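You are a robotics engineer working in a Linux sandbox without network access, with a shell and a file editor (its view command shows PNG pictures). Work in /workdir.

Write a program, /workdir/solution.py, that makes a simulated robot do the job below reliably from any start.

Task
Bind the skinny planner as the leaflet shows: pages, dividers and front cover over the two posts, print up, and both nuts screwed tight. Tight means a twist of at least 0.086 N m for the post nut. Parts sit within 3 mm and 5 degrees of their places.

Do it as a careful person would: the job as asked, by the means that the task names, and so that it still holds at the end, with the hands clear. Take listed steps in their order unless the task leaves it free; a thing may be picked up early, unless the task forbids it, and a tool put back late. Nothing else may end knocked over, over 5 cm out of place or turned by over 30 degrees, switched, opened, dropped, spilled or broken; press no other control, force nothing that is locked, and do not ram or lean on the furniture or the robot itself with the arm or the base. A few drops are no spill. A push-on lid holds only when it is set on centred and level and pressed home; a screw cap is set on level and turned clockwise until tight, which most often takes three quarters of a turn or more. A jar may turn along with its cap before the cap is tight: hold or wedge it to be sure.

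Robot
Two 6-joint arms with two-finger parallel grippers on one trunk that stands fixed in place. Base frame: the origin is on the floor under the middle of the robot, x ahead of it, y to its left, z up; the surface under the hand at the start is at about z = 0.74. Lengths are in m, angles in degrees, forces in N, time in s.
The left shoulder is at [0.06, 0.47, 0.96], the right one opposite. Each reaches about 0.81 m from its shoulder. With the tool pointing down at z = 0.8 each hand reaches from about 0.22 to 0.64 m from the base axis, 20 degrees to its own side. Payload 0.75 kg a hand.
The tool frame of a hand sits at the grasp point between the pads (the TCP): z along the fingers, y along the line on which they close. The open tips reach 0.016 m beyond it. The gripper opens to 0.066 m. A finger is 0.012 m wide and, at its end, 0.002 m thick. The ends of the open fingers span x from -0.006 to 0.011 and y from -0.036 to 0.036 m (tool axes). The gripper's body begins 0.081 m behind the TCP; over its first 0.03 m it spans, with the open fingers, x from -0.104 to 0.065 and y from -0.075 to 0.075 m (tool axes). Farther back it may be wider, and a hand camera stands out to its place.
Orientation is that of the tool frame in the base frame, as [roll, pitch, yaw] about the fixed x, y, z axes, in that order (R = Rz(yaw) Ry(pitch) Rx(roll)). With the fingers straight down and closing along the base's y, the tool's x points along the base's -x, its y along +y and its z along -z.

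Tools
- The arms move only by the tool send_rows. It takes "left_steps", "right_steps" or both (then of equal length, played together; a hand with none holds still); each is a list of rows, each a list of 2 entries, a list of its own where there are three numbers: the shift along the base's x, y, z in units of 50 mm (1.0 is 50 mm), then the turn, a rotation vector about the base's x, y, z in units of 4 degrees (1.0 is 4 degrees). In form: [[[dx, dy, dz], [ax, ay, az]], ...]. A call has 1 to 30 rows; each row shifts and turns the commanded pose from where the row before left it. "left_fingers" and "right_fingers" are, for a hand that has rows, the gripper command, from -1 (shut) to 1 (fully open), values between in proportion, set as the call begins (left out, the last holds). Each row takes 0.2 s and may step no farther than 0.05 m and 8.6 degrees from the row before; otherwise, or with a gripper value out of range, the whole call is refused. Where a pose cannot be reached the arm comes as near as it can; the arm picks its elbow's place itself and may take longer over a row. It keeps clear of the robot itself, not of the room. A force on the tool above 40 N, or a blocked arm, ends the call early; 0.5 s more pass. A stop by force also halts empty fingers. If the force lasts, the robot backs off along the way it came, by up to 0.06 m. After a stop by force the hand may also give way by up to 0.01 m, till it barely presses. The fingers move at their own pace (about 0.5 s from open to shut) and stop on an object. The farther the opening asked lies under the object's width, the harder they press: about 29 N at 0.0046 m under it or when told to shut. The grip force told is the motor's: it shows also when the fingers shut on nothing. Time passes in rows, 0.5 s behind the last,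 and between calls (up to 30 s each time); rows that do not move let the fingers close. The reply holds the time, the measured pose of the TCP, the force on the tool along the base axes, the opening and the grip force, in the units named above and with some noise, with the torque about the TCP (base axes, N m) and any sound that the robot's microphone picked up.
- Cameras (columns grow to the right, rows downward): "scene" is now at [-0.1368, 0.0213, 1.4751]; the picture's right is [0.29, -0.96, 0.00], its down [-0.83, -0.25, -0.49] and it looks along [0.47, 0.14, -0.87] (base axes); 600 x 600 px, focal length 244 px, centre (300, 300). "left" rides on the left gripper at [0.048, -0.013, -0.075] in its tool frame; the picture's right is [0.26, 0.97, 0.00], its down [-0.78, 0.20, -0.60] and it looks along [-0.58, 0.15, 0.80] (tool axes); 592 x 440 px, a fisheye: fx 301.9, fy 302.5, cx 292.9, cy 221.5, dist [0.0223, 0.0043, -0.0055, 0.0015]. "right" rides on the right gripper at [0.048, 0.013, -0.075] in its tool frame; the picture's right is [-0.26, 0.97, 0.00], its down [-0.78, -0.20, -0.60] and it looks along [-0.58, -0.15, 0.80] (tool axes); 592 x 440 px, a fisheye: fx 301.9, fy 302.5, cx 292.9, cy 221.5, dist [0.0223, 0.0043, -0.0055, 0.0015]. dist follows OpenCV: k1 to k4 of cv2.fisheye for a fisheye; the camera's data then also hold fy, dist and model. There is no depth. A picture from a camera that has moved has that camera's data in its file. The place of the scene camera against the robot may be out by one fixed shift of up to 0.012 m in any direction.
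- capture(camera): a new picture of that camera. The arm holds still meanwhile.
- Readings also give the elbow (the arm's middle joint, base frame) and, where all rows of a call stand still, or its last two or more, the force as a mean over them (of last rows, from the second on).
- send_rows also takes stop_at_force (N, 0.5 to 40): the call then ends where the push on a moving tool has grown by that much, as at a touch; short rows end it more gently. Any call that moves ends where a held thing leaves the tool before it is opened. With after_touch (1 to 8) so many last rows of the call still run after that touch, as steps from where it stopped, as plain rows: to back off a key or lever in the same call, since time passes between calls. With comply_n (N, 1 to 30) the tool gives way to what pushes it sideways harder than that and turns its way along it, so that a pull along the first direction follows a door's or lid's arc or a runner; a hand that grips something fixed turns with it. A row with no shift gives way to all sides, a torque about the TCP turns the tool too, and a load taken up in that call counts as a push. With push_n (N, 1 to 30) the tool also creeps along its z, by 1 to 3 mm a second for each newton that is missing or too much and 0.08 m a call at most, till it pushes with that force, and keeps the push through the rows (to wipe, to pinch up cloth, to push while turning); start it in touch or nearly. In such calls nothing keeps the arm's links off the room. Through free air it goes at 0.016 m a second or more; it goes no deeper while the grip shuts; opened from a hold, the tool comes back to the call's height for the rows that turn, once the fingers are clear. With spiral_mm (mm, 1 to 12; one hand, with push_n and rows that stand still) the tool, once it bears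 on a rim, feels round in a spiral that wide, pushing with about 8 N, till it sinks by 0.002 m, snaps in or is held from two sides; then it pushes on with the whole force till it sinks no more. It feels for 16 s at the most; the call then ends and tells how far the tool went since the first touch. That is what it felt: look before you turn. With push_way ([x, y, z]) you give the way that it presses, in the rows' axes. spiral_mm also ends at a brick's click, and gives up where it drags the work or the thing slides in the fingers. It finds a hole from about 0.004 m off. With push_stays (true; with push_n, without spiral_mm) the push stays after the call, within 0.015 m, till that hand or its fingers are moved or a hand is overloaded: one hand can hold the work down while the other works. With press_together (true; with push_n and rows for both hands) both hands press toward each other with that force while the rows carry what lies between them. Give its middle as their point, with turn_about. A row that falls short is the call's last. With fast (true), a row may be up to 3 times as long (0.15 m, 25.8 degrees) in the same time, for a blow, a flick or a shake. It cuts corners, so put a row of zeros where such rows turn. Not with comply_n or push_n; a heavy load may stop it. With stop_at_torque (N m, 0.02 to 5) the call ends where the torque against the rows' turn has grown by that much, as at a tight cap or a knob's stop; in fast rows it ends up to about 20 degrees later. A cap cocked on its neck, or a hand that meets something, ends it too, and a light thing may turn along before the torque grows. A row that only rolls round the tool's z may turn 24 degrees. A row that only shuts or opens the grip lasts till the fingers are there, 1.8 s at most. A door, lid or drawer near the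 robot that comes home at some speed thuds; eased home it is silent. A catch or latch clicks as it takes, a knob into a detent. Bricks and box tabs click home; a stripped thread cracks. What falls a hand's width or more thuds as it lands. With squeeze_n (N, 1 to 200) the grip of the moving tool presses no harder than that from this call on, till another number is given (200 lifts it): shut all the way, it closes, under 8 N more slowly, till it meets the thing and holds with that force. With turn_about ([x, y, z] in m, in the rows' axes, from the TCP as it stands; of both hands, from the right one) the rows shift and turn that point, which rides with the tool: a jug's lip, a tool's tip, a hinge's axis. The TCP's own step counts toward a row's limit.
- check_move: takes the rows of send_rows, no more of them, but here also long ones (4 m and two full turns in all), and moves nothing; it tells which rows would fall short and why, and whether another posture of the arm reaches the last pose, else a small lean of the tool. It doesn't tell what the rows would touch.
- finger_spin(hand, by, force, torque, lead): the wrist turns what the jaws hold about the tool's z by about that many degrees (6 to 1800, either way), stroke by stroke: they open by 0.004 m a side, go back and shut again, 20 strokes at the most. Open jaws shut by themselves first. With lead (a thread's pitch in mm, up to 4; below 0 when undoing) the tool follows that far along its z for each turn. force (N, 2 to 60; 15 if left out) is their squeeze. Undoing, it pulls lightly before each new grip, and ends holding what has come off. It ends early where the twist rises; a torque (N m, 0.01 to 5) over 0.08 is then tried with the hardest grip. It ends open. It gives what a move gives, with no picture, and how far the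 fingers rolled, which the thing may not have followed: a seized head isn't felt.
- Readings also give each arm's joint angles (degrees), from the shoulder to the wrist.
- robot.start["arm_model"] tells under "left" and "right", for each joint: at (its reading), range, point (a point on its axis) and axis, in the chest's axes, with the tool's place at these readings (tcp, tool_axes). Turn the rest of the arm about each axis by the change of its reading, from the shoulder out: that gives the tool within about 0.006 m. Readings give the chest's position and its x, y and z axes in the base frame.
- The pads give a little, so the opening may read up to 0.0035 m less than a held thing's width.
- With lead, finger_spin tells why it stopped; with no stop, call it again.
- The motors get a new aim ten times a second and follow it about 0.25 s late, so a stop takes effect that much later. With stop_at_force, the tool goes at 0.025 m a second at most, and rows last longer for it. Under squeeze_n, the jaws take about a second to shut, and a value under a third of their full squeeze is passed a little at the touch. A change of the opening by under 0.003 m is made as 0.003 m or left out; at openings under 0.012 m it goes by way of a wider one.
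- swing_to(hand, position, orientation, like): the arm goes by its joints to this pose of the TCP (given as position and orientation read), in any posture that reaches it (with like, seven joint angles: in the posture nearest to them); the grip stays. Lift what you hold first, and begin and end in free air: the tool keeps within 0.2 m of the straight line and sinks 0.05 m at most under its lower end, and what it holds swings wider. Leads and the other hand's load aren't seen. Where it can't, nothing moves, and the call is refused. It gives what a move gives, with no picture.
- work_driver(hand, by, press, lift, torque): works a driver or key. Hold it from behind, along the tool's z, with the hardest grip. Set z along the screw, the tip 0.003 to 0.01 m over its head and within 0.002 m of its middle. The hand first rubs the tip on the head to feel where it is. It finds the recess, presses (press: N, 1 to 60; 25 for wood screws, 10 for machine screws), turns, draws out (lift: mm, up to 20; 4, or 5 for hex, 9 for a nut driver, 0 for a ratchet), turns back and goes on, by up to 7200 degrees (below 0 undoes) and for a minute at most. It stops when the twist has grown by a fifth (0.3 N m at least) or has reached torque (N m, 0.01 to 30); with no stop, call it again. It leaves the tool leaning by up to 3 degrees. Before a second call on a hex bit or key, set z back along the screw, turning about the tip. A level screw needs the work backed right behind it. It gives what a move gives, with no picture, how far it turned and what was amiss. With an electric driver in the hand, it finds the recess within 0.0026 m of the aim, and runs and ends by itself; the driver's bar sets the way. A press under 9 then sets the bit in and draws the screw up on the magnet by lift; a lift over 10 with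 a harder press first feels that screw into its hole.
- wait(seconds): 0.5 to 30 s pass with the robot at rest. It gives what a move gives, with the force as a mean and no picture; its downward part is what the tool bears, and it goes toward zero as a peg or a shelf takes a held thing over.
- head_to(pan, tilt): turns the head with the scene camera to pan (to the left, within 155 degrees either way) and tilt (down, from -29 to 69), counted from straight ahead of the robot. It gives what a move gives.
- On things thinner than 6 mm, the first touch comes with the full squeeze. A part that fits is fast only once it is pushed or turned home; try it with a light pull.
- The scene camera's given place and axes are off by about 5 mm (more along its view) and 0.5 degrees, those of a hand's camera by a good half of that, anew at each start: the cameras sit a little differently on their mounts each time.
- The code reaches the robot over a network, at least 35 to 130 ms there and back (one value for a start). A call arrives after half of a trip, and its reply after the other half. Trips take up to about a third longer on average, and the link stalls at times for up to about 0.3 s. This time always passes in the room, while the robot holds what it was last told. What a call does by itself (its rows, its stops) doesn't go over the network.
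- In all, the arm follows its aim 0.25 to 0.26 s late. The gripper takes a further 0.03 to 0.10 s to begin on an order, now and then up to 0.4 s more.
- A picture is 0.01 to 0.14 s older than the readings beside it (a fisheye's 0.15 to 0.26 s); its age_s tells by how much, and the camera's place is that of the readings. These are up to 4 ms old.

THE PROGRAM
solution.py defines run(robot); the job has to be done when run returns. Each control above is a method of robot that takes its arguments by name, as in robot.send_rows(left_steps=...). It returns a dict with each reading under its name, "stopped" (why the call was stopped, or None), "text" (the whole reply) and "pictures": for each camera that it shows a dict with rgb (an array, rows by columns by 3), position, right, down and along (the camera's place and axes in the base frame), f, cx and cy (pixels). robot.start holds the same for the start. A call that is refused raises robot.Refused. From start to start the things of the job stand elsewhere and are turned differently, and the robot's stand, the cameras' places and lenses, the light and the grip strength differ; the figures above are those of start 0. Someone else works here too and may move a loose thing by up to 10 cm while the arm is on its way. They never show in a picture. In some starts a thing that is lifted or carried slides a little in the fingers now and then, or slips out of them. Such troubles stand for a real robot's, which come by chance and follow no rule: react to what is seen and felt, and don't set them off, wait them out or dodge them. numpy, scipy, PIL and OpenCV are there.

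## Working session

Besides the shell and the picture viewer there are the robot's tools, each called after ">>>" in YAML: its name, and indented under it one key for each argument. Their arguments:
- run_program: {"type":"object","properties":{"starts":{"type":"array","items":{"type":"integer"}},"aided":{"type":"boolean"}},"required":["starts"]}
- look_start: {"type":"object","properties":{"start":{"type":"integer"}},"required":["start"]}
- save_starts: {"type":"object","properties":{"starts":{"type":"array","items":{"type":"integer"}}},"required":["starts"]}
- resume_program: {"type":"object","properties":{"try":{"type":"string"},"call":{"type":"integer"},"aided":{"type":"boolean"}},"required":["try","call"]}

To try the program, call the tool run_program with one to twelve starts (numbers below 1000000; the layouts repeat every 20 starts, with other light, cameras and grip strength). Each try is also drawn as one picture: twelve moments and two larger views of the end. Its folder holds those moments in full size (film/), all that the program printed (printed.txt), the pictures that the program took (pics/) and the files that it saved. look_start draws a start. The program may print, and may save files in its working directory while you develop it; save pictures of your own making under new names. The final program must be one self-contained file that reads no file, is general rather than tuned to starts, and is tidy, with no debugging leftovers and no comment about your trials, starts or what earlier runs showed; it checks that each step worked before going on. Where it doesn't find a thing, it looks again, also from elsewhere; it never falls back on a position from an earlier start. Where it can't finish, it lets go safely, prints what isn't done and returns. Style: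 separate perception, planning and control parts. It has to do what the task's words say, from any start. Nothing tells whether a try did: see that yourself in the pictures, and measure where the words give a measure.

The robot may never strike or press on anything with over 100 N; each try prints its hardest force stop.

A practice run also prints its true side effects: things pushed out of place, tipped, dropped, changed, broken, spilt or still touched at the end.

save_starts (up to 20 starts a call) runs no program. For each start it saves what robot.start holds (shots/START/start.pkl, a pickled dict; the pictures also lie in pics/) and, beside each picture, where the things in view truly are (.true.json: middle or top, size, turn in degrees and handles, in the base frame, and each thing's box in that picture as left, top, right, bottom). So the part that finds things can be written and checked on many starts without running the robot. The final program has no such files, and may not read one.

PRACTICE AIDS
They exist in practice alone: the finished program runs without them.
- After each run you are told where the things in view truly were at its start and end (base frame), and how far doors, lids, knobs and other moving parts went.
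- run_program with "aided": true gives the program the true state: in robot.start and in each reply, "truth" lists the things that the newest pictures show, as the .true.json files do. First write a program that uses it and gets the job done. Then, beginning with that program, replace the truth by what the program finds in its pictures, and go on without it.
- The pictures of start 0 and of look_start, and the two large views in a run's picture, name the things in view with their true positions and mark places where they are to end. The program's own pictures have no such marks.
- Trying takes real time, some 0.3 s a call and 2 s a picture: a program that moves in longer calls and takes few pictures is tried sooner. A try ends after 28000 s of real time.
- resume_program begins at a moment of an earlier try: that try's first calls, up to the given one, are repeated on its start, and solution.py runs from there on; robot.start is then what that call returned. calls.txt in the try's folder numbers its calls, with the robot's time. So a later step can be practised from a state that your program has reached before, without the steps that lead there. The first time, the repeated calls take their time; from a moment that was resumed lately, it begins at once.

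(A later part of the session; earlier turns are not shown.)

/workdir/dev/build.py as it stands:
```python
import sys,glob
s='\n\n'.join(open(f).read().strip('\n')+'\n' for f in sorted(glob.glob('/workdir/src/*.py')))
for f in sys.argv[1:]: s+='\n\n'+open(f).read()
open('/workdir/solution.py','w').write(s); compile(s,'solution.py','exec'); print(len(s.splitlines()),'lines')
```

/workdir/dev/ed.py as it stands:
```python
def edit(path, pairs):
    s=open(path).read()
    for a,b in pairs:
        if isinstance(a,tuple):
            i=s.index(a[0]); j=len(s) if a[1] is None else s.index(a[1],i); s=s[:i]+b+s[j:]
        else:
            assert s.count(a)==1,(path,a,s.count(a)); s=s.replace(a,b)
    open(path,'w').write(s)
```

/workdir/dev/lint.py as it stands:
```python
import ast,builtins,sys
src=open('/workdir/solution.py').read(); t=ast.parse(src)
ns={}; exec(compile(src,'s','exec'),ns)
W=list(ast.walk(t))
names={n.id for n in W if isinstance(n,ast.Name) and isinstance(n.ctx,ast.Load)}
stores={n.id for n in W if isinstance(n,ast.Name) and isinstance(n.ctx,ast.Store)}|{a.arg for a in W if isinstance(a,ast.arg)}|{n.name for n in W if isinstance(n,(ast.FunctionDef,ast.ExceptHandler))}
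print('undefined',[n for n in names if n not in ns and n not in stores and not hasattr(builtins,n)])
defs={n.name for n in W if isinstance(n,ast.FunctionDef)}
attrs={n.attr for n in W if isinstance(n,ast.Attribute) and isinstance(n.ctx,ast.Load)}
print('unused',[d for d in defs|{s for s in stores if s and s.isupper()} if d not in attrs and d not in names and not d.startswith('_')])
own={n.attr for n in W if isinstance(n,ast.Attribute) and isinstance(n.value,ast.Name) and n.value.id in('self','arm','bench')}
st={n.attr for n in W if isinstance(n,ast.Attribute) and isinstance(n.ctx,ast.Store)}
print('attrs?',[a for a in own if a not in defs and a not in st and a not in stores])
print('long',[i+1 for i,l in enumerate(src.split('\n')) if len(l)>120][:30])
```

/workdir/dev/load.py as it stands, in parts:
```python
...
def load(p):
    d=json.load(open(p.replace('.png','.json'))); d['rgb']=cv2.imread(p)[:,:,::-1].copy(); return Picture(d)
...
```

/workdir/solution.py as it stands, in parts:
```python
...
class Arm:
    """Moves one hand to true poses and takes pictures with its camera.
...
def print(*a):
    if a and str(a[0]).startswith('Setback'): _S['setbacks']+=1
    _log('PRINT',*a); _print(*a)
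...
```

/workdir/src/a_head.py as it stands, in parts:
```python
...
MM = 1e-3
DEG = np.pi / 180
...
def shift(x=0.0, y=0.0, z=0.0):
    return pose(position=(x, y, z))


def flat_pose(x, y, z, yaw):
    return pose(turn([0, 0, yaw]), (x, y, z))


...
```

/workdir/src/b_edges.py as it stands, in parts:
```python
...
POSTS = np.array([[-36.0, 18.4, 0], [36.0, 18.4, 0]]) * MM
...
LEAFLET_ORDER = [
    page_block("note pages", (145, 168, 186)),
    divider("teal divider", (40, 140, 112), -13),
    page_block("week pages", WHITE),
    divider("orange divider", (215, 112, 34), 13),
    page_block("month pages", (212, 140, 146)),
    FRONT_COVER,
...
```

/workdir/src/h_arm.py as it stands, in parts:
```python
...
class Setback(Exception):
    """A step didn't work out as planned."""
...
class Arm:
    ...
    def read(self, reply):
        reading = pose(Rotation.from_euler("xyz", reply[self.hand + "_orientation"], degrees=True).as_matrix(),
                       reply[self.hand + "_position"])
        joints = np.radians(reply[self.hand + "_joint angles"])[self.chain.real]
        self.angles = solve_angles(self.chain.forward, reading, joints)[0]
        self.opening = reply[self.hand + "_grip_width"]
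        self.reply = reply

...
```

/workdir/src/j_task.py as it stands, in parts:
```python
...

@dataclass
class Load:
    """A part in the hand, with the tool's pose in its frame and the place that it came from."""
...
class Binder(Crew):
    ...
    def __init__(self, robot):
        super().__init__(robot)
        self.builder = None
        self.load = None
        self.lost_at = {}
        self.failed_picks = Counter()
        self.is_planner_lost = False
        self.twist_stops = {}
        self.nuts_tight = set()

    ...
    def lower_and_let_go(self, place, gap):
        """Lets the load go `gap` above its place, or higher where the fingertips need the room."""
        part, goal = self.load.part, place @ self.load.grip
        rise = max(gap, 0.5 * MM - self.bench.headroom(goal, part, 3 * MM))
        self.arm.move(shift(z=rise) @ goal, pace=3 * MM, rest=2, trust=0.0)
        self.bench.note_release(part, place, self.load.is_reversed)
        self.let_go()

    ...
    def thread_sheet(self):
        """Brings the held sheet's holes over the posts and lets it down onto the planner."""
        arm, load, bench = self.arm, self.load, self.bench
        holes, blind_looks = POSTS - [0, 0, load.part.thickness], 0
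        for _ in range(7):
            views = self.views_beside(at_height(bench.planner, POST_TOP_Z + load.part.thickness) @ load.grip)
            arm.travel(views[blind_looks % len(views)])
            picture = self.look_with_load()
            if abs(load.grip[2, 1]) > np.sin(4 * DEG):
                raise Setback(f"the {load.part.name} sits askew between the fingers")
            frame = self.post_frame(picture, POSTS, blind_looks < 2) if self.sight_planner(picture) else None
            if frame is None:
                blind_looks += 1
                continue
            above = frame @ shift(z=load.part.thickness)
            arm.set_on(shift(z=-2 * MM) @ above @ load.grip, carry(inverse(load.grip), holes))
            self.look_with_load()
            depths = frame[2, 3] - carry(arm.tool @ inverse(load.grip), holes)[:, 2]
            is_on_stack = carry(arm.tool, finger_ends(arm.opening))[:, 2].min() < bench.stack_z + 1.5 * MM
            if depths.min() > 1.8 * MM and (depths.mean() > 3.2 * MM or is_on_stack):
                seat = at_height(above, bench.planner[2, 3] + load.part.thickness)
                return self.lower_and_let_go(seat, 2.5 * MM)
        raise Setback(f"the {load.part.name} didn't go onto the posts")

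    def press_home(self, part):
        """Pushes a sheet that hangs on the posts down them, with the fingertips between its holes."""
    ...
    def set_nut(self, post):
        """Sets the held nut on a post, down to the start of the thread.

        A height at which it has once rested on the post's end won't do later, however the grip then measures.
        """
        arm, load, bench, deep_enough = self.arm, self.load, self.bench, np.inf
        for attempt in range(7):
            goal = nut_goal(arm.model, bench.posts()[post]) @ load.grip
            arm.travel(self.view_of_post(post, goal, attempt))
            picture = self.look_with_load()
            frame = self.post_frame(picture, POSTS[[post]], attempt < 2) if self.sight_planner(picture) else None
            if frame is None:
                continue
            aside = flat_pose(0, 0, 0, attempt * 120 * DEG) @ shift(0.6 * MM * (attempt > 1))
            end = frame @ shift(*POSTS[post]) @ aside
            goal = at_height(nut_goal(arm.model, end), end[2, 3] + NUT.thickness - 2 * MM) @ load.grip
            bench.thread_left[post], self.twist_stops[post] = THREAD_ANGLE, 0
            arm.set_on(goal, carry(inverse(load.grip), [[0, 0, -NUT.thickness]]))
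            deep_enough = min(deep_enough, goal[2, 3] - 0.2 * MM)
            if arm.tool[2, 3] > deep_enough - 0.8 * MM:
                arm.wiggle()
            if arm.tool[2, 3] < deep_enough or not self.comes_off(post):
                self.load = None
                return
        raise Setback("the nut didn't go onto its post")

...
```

```bash
cd /workdir; cat > /tmp/e.py <<'EOF'
exec(open('dev/ed.py').read())
edit('src/j_task.py',[
("""        self.failed_picks = Counter()
""","""        self.failed_picks = Counter()
        self.tries_at_post = Counter()
"""),
("""                return self.lower_and_let_go(seat, 2.5 * MM)
""","""                return self.lower_and_let_go(seat, 2.5 * MM)
            if is_on_stack:
                raise Setback(f"the {load.part.name} sits too deep between the fingers")
"""),
("""        for attempt in range(7):
            goal = nut_goal""","""        for attempt in range(6):
            goal = nut_goal"""),
("""            aside = flat_pose(0, 0, 0, attempt * 120 * DEG) @ shift(0.6 * MM * (attempt > 1))
            end = frame @ shift(*POSTS[post]) @ aside
""","""            end = frame @ shift(*POSTS[post]) @ search_offset(self.tries_at_post[post])
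            self.tries_at_post[post] += 1
"""),
])
edit('src/g_plan.py',[
("""@dataclass
class Stroke:""",'''def search_offset(tries):
    """Where to aim beside a post: twice at its middle, then along a spiral that covers a small disc evenly."""
    step = max(tries % 12 - 1, 0)
    return flat_pose(0, 0, 0, step * 137.5 * DEG) @ shift(0.65 * MM * np.sqrt(step))


@dataclass
class Stroke:'''),
])
EOF
python /tmp/e.py; cat src/a_head.py src/f_model.py
```

```text
"""Binds the skinny planner: six sheets over the two posts of the back cover, then two nuts.

Lengths are in metres and angles in radians unless a name or comment says otherwise.
A pose is a 4 x 4 matrix. A sheet's frame lies in the middle of its printed face, with x
towards its heading, y towards its holes and z out of the print.
"""
from collections import Counter
from copy import copy
from dataclasses import dataclass, field, replace
from functools import cached_property
from itertools import chain, islice, product

import cv2
import numpy as np
from scipy.optimize import linprog
from scipy.spatial.transform import Rotation

MM = 1e-3
DEG = np.pi / 180


# ======================================================================================
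# Geometry
# ======================================================================================

def pose(rotation=np.eye(3), position=(0, 0, 0)):
    matrix = np.eye(4)
    matrix[:3, :3] = rotation
    matrix[:3, 3] = position
    return matrix


def turn(vector):
    return Rotation.from_rotvec(vector).as_matrix()


def shift(x=0.0, y=0.0, z=0.0):
    return pose(position=(x, y, z))


def flat_pose(x, y, z, yaw):
    return pose(turn([0, 0, yaw]), (x, y, z))


def tipped(about_x=0.0, about_y=0.0):
    return pose(turn([about_x, about_y, 0]))


ENDS = (np.eye(4), flat_pose(0, 0, 0, np.pi))


def at_height(matrix, z):
    return shift(z=z - matrix[2, 3]) @ matrix


def inverse(matrix):
    return pose(matrix[:3, :3].T, -matrix[:3, :3].T @ matrix[:3, 3])


def carry(matrix, points):
    return np.asarray(points) @ matrix[:3, :3].T + matrix[:3, 3]


def nudge(vector):
    """The pose for a small shift and turn, given as six numbers."""
    return pose(turn(vector[3:6]), vector[:3])


def as_vector(matrix):
    return np.r_[matrix[:3, 3], Rotation.from_matrix(matrix[:3, :3]).as_rotvec()]


def difference(to, start):
    """Shift and turn from one pose to another, in the axes that both are given in."""
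    return as_vector(pose(to[:3, :3] @ start[:3, :3].T, to[:3, 3] - start[:3, 3]))


def nearest_rotation(matrix):
    u, _, vt = np.linalg.svd(matrix)
    return u @ vt


def yaw_of(matrix):
    return np.arctan2(matrix[1, 0], matrix[0, 0])


def tilt_of(matrix):
    return np.arccos(np.clip(matrix[2, 2], -1, 1))


def levelled(matrix, z=None):
    return flat_pose(matrix[0, 3], matrix[1, 3], matrix[2, 3] if z is None else z, yaw_of(matrix))


def turn_between(one, other):
    return np.linalg.norm(difference(one, other)[3:])


def is_near(one, other, distance, angle=np.pi):
    return np.linalg.norm((one - other)[:3, 3]) < distance and turn_between(one, other) <= angle


def apart(one, other):
    """The distance between two poses as seen from above."""
    return np.linalg.norm((one - other)[:2, 3])


def wrapped(angle):
    return (angle + np.pi) % (2 * np.pi) - np.pi


def unit(vectors):
    return vectors / np.maximum(np.linalg.norm(vectors, axis=-1, keepdims=True), 1e-12)


def jacobian(function, at, steps):
    value = function(at)
    columns = [(function(at + step) - value) / size for step, size in zip(np.diag(steps), steps)]
    return value, np.array(columns).T


# ======================================================================================
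# Planning: the arm's geometry
# ======================================================================================

class Chain:
    """An arm's six joints as the robot reads them, in the base frame."""

    def __init__(self, model, chest):
        self.real = real = [k for k, (low, high) in enumerate(model["range"]) if high > low]
        self.rest = np.radians(model["at"])[real]
        self.limits = np.radians(model["range"])[real]
        self.axes = unit(np.array(model["axis"])[real]) @ chest[:3, :3].T
        self.points = carry(chest, np.array(model["point"])[real])
        self.tool = chest @ pose(nearest_rotation(np.array(model["tool_axes"]).T), model["tcp"])
        shoulder, elbow, wrist = self.points[[1, 2, 4]]
        self.shoulder = shift(*shoulder)
        self.span = np.linalg.norm(elbow - shoulder) + np.linalg.norm(wrist - elbow)
        self.wrist = carry(inverse(self.tool), wrist)

    def forward(self, angles):
        """The tool's pose, and how it shifts and turns with each joint."""
        link, axes, points = np.eye(4), [], []
        for axis, point, rotation in zip(self.axes, self.points, turn(self.axes * (angles - self.rest)[:, None])):
            axes.append(link[:3, :3] @ axis)
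            points.append(carry(link, point))
            link = link @ pose(rotation, point - rotation @ point)
        tool = link @ self.tool
        return tool, np.hstack([np.cross(axes, tool[:3, 3] - points), axes]).T


def solve_angles(forward, goal, near):
    """Joint angles close to `near` that bring the tool to the goal, and whether they do."""
    angles = np.array(near, float)
    for _ in range(30):
        tool, slope = forward(angles)
        miss = difference(goal, tool)
        if np.abs(miss).max() < 1e-6:
            break
        step = np.linalg.solve(slope.T @ slope + 1e-6 * np.eye(6), slope.T @ miss)
        angles += step * min(1, 0.3 / np.abs(step).max())
    return angles, np.abs(miss).max() < 1e-4


@dataclass
class Landmark:
    """A level thing that stood still while it was seen, once or more, as (angles, fit)."""
    place: np.ndarray
    height: float
    sightings: list = field(default_factory=list)


class ArmModel:
    """Where a hand and its camera truly are, learnt from the landmarks that the camera sees.

    The unknowns are each joint's offset, how far it sags under its lever, and the camera's mount.
    """
    SPREAD = np.r_[np.array([0.3, 1.5, 1.5, 3, 3, 5]) * DEG, [1.5 * DEG] * 6, [1 * MM] * 3, [0.25 * DEG] * 3]
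    POSTURE = np.array([32, 92, 0, 55]) * DEG
    SIGHTING_SPREAD = np.array([0.2 * MM, 0.2 * MM, 0.3 * MM, 0.3 * DEG, 0.2 * DEG, 0.1 * DEG])
    HEIGHT_SPREAD = 0.5 * MM

    def __init__(self, chain, mount):
        self.chain = chain
        self.mount = mount
        self.errors = np.zeros(len(self.SPREAD))
        self.landmarks = []

    def levers(self, angles):
        return self.chain.forward(angles)[1][2]

    def forward(self, angles):
        return self.chain.forward(angles + self.errors[:6] + self.errors[6:12] * self.levers(angles))

    def tool(self, angles):
        return self.forward(angles)[0]

    def camera_in_tool(self):
        return self.mount @ nudge(self.errors[12:])

    def camera(self, angles):
        return self.tool(angles) @ self.camera_in_tool()

    def reach(self, goal):
        """The elbow-up joint angles for a true pose of the tool, or None."""
        chain = self.chain
        if np.linalg.norm(carry(goal, chain.wrist) - chain.shoulder[:3, 3]) > chain.span:
            return None
        bearings = [np.arctan2(*(place - chain.shoulder)[1::-1, 3]) for place in (goal, chain.tool)]
        seed = np.r_[chain.rest[0] + chain.axes[0, 2] * wrapped(bearings[0] - bearings[1]), self.POSTURE, 0]
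        tool, slope = self.forward(seed)
        seed[5] = slope[5, 5] * wrapped(yaw_of(goal) - yaw_of(tool))
        angles, reached = solve_angles(self.forward, goal, seed)
        angles = wrapped(angles)
        return angles if reached and self.leeway(angles) > 0 else None

    def leeway(self, angles):
        """How far the tightest joint is from its stop, a straight elbow or a straight wrist."""
        low, high = self.chain.limits.T
        return min((angles - low).min(), (high - angles).min(), (angles[2] - 16 * DEG) / 2, angles[4] - 4 * DEG)

    def learn(self, landmark, angles, fit):
        """Adds a sighting, then adjusts the arm's errors and the landmarks' places together."""
        if not landmark.sightings:
            self.landmarks.append(landmark)
        landmark.sightings.append((angles, fit))
        for _ in range(3):
            self.adjust()

    def forget(self, landmark):
        self.landmarks = [other for other in self.landmarks if other is not landmark]
        self.errors[:] = 0
        for _ in range(5):
            self.adjust()

    def worst_miss(self, landmark):
        misses = [self.sighting_miss(landmark.place, *sighting)[0] for sighting in landmark.sightings]
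        return np.linalg.norm(np.array(misses)[:, :3], axis=1).max()

    def adjust(self):
        count = len(self.errors)
        size = count + 4 * len(self.landmarks)
        normal, pull = np.zeros((size, size)), np.zeros(size)
        normal[:count, :count] = np.diag(self.SPREAD ** -2.0)
        pull[:count] = -self.errors / self.SPREAD ** 2
        for first, landmark in zip(range(count, size, 4), self.landmarks):
            normal[first + 2, first + 2] += self.HEIGHT_SPREAD ** -2
            pull[first + 2] += (landmark.height - landmark.place[2, 3]) / self.HEIGHT_SPREAD ** 2
            unknowns = np.r_[:count, first:first + 4]
            for angles, fit in landmark.sightings:
                miss, slope = self.sighting_miss(landmark.place, angles, fit)
                weight = np.linalg.inv(np.linalg.inv(fit.information + np.eye(6))
                                       + np.diag(self.SIGHTING_SPREAD ** 2))
                weight /= 1 + (miss @ weight @ miss) / 30 * (len(self.landmarks) > 1)
                normal[np.ix_(unknowns, unknowns)] += slope.T @ weight @ slope
                pull[unknowns] -= slope.T @ weight @ miss
        step = np.linalg.solve(normal, pull)
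        self.errors += step[:count]
        for change, landmark in zip(step[count:].reshape(-1, 4), self.landmarks):
            landmark.place = flat_pose(*(np.r_[landmark.place[:3, 3], yaw_of(landmark.place)] + change))

    def sighting_miss(self, place, angles, fit):
        """How far a landmark lies from where it was seen, and how that changes with each unknown."""
        tool, joints = self.forward(angles)
        camera = tool @ self.camera_in_tool()
        back = place[:3, :3].T

        def felt_at_landmark(motions, centre):
            shifts = motions[:3] + np.cross(motions[3:].T, place[:3, 3] - centre).T
            return np.vstack([back @ shifts, back @ motions[3:]])

        joints = felt_at_landmark(joints, tool[:3, 3])
        mount = felt_at_landmark(np.kron(np.eye(2), camera[:3, :3]), camera[:3, 3])
        own = felt_at_landmark(np.eye(6)[:, [0, 1, 2, 5]], place[:3, 3])
        slope = np.hstack([-joints, -joints * self.levers(angles), -mount, own])
        return as_vector(inverse(camera @ fit.in_camera) @ place), slope


def straight_path(model, start, end, pace):
    """Joint angles that take the tool along a straight line, by at most `pace` or 7 degrees a step."""
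    ends = [model.tool(angles)[:3, 3] for angles in (start, end)]
    count = int(max(np.linalg.norm(ends[1] - ends[0]) / pace, np.abs(end - start).max() / (7 * DEG))) + 1
    while True:
        path = []
        for share in np.arange(1, count + 1) / count:
            between = start + share * (end - start)
            goal = pose(model.tool(between)[:3, :3], ends[0] + share * (ends[1] - ends[0]))
            angles, reached = solve_angles(model.forward, goal, between)
            path.append(angles if reached and model.leeway(angles) > 0 else between)
        tools = [model.tool(angles) for angles in [start, *path]]
        if count > 90 or all(np.linalg.norm(difference(b, a)[3:]) < 6.5 * DEG for a, b in zip(tools, tools[1:])):
            return path
        count += 1 + count // 5
```

```bash
cd /workdir; grep -h '"""\|#' src/b_edges.py src/c_fit.py src/d_find.py src/e_sight.py | cut -c1-130; grep -B12 "PRINT Setback" runs/032_start671/trace.txt runs/032_start654/trace.txt runs/032_start653/trace.txt | grep -v "nut" | grep "set_on\|PRINT\|look_with_load\|NOTE" | cut -d/ -f2- | cut -c1-210
```

```text
# ======================================================================================
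# The parts and the gripper
# ======================================================================================
# An edge is a row of numbers: a point on it, its direction, the way out of the area that it
# bounds, whether that area is the brighter (1) or the darker side (-1), and the wall under it.
    """Edges along a line that is given in millimetres."""
    """Edges round a flat polygon whose corners (millimetres) run counter-clockwise."""
    """Edges round a flat circle that is given in millimetres."""
    """A part as seen from above: coloured patches to search for and edges to measure by."""
        """A grid of points over the sheet and its tab."""
        """The corners of the part's lower face."""
    """A plain block. Its ends and its holes count for as much as its long sides."""
# A tray's frame is turned like the sheets in its slots. Its floor, rims and rails are boxes,
# given by their middle, length and width in millimetres and by the height of their top.
    """The outline of a post's chamfered top as seen from `eye`, in a frame level with that top."""
    """The outline of a nut as seen from `eye`, which is off to its side."""
# The outline of a finger's end, in millimetres in the tool frame, from its pad outwards.
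    """The corners of both fingers' ends, in the tool frame."""
# ======================================================================================
# Perception
# ======================================================================================
    """An image with its lens and the camera's pose."""
        """The pixels of points that are given in the camera's own frame."""
        """Which of these pixels lie in the picture and aren't hidden by the hand."""
    """Where a set of edges lies, and which share of them the picture bears out."""
    """The edges' points as the camera sees them: a wall that faces it ends at its foot."""
    """Looks across each edge, within `reach` pixels, for the nearest clear step in colour."""
    """Moves `place` (by about `spread` at most) till the edges lie on those in the picture.
    """
    """Marks the two wedges of a hand camera's picture that its fingers fill."""
    """Marks what a part in the hand covers."""
    """The camera's pose in the tool frame, from where the fingers' ends appear; or None."""
    """Brightness and two hues as logarithms, so that exposure and colour cast only add to them."""
    """What a part is searched by. Round a plain sheet, all colours that are far from its own count alike."""
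    """The picture laid on a level plane; rows run along the base's x, columns along its y."""
    """The part on a plain ground as a top view would show it, and the area that counts."""
    """The highest points of a top view's scores, as (row, column, x, y), best first."""
    """The likeliest level poses of a part at about height z, best first."""
    """The pose slid along its line of sight to the height z."""
    """The gains for red, green and blue that give the table its own hue in a view from afar."""
    """How far a seen colour is from each sheet's own, under the exposure and glare that suit it best."""
    """Whether both halves of a plain sheet are about as near its colour as to another sheet's."""
    """Likely level poses of a sheet, best first; each may be turned end for end."""
    """Fits a sheet either way round. A poor fit may have caught some of the edges alone, so it's slid about."""
    """Whether a sheet's lowest corner is somewhere between the table and the posts' ends."""
    """Fits a sheet that looks as if it lay about there, but may lean and lie higher or lower."""
    """Where a picture taken from afar shows the sheet, likeliest first."""
    """Measures a sheet that lies near the guess in a close picture, level or leaning; or None."""
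    """Fits something that is known to lie level and at the height of the places."""
    """Measures the top sheet of the planner, which may have been slid since it was known; or None."""
    """Measures the planner from close by a post, about which it may have swung."""
    """Measures a part in the fingers, where it may have slid since it was at the guess; or None."""
    """Measures posts that stand in the holes of the top sheet; the fit is level with their ends."""
    """Level poses of spots where a feature of the colour is greater in one band of radii than in the other.
    """
    """Where a picture taken from afar shows nuts, likeliest first."""
    """How plainly the picture shows parallel stripes round a spot, from 0 to 1, and their direction."""
    """Yields fits of nuts that lie on their sides at the spots, which shows by knurls at one of the probes."""
    """Measures the nuts within `reach` of the guess in a close picture, nearest first and turned like it.
    """
    """Whether the top face of a nut at this place would have the colour or the glint of brass."""
    """The pose of a nut's top face that is close to the guess; the guess where the picture doesn't tell."""
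    """The pose of a tray that lies near one of the guesses; or None. It's slid about till all sides fit."""
032_start671/trace.txt- 223.5 c144  p46      = look_with_load  -> . toolT<339.0 109.4 817.3|-0.8 -0.3 6.6> w55.1 F[6.3, -8.7, -4.2] gripT<-1.3 0.2 4.8|0.9 -0.5 -179.8> 
032_start671/trace.txt- 243.2 c152  p46      = set_on left T<305.7 190.1 780.8|0.9 -0.5 6.2> -> None err [-0.  -0.1 -3.1  0.2  0.3  0.4] 
032_start671/trace.txt- 243.2 c153  p47      = look_with_load  -> . toolT<305.6 190.2 777.7|1.1 -0.2 6.6> w52.7 F[-0.2, -1.2, 4.1] gripT<1.9 0.4 3.1|12.1 -0.1 -179.9> 
032_start671/trace.txt- 246.9 c156  p48      = look_with_load  -> . toolT<333.1 111.8 818.8|12.5 -0.0 6.5> w52.7 F[-5.5, 8.8, 1.8] gripT<1.9 0.4 3.0|12.3 -0.0 -179.9> 
032_start671/trace.txt: 246.9 c156  p48  PRINT Setback: the teal divider sits askew between the fingers.
032_start671/trace.txt- 437.7 c266  p70      = look_with_load  -> . toolT<269.8 271.6 812.0|-0.5 0.1 -174.1> w55.1 F[-5.0, 5.5, 2.7] gripT<-3.2 -0.1 3.4|-0.2 0.5 0.3> 
032_start671/trace.txt- 483.1 c284  p70      = set_on left T<304.9 192.6 781.4|-0.2 0.5 -173.6> -> None err [-5.3  3.8 -4.9  0.7  1.2  0.3] 
032_start671/trace.txt- 483.1 c285  p71      = look_with_load  -> . toolT<299.6 196.5 776.5|-1.2 -0.4 -173.3> w52.7 F[-2.5, 4.1, 3.7] gripT<-3.1 0.3 2.0|-15.2 -0.3 0.1> 
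032_start671/trace.txt- 486.9 c288  p72      ! look_with_load Setback the month pages isn't in the fingers as it was taken
032_start671/trace.txt: 486.9 c288  p72  PRINT Setback: the month pages isn't in the fingers as it was taken.
032_start654/trace.txt- 326.3 c222  p67      = look_with_load  -> . toolT<295.3 151.3 812.7|-2.9 0.6 -4.9> w55.1 F[-3.0, 6.5, 2.0] gripT<1.9 0.2 6.2|-3.5 0.2 0.1> 
032_start654/trace.txt- 340.7 c228  p67      = set_on left T<281.3 237.2 782.2|-3.5 0.2 -4.8> -> None err [-1.7  0.2 -2.9  0.3  0.4  0. ] 
032_start654/trace.txt- 340.7 c230  p69      = look_with_load  -> . toolT<279.8 237.1 779.5|-3.2 0.7 -4.7> w54.4 F[1.0, -0.1, 3.3] gripT<1.9 0.0 5.3|-5.3 0.4 0.1> 
032_start654/trace.txt- 344.1 c233  p70      = look_with_load  -> . toolT<294.1 150.6 813.7|-5.1 0.9 -5.0> w54.4 F[-4.5, 6.6, 1.8] gripT<1.9 0.0 5.3|-5.4 0.3 0.1> 
032_start654/trace.txt: 344.1 c233  p70  PRINT Setback: the orange divider sits askew between the fingers.
032_start653/trace.txt- 446.1 c279  p74      = look_with_load  -> . toolT<364.1 59.8 819.0|-0.0 -0.9 -43.5> w55.3 F[6.9, -9.8, -4.7] gripT<0.8 0.1 8.7|-0.0 0.2 0.2> 
032_start653/trace.txt- 463.9 c286  p74      = set_on left T<406.7 134.9 784.7|-0.0 0.2 -43.7> -> None err [ 1.4 -1.5  2.  -0.  -0.2  0.2] 
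032_start653/trace.txt- 463.9 c287  p75      = look_with_load  -> . toolT<408.1 133.5 786.5|0.1 -0.0 -43.5> w54.9 F[-2.5, 5.0, 8.7] gripT<0.8 1.0 10.9|-4.0 0.0 0.3> 
032_start653/trace.txt- 467.0 c290  p76      = look_with_load  -> . toolT<363.1 56.4 817.3|-3.9 0.4 -43.7> w54.9 F[-6.3, 8.2, 1.4] gripT<0.8 1.0 10.9|-4.1 0.1 0.3> 
032_start653/trace.txt: 467.0 c290  p76  PRINT Setback: the front cover sits askew between the fingers.
032_start653/trace.txt-1309.0 c825  p177     = set_on left T<414.2 106.9 793.3|-0.0 0.0 88.4> -> None err [-0.6 -0.3 -0.1  0.1 -0.1  0. ] 
032_start653/trace.txt-1511.2 c947  p216     = look_with_load  -> . toolT<403.6 144.9 828.3|-0.2 0.3 88.4> w13.6 F[7.5, -8.3, -5.0] gripT<-0.5 -0.3 13.7|-0.0 0.0 -0.0> 
032_start653/trace.txt-1522.9 c952  p216     = set_on left T<411.4 109.8 796.7|-0.0 0.0 88.4> -> None err [-1.3 -0.4 -1.7 -0.2  0.1  0.1] 
032_start653/trace.txt-1716.7 c1071 p255     = look_with_load  -> . toolT<401.1 148.9 828.9|-0.1 0.1 88.1> w13.6 F[8.5, -9.2, -3.6] gripT<-2.0 -0.6 15.0|-0.0 -0.0 0.0> 
032_start653/trace.txt-1725.6 c1075 p255     = set_on left T<410.3 110.7 798.0|-0.0 -0.0 88.5> -> None err [-1.5  0.1 -2.   0.   0.5  0.3] 
032_start653/trace.txt-1944.0 c1198 p289     = set_on left T<408.1 116.7 792.4|0.0 0.0 88.5> -> None err [-0.2 -0.7  0.6 -0.1 -0.2  0.1] 
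```

```bash
cd /workdir; grep -n '"note pages"\|"week pages"\|"month pages"' src/*.py | cut -c1-160; sed -i 's/"note pages"/"note block"/; s/"week pages"/"week block"/; s/"month pages"/"month block"/' src/b_edges.py; python dev/build.py; python dev/lint.py; cat > /tmp/t.py <<'EOF'
exec(open('/workdir/solution.py').read())
print([np.round(search_offset(k)[:2,3]*1e3,1).tolist() for k in range(13)])
print(Arm.RUN_UP.shape, [p.name for p in LEAFLET_ORDER])
EOF
python /tmp/t.py; grep -n "open(\|truth\|pickle\|imwrite\|sleep" solution.py; cp solution.py old/solution_033.py; cp -r src old/src_033
```

```text
src/b_edges.py:112:    page_block("note pages", (145, 168, 186)),
src/b_edges.py:114:    page_block("week pages", WHITE),
src/b_edges.py:116:    page_block("month pages", (212, 140, 146)),
2300 lines
undefined []
unused ['run']
attrs? []
long []
[[0.0, 0.0], [0.0, 0.0], [-0.5, 0.4], [0.1, -0.9], [0.7, 0.9], [-1.3, -0.2], [1.2, -0.8], [-0.4, 1.5], [-0.8, -1.5], [1.7, 0.6], [-1.8, 0.7], [0.9, -1.9], [0.0, 0.0]]
(7, 6) ['note block', 'teal divider', 'week block', 'orange divider', 'month block', 'front cover']
```

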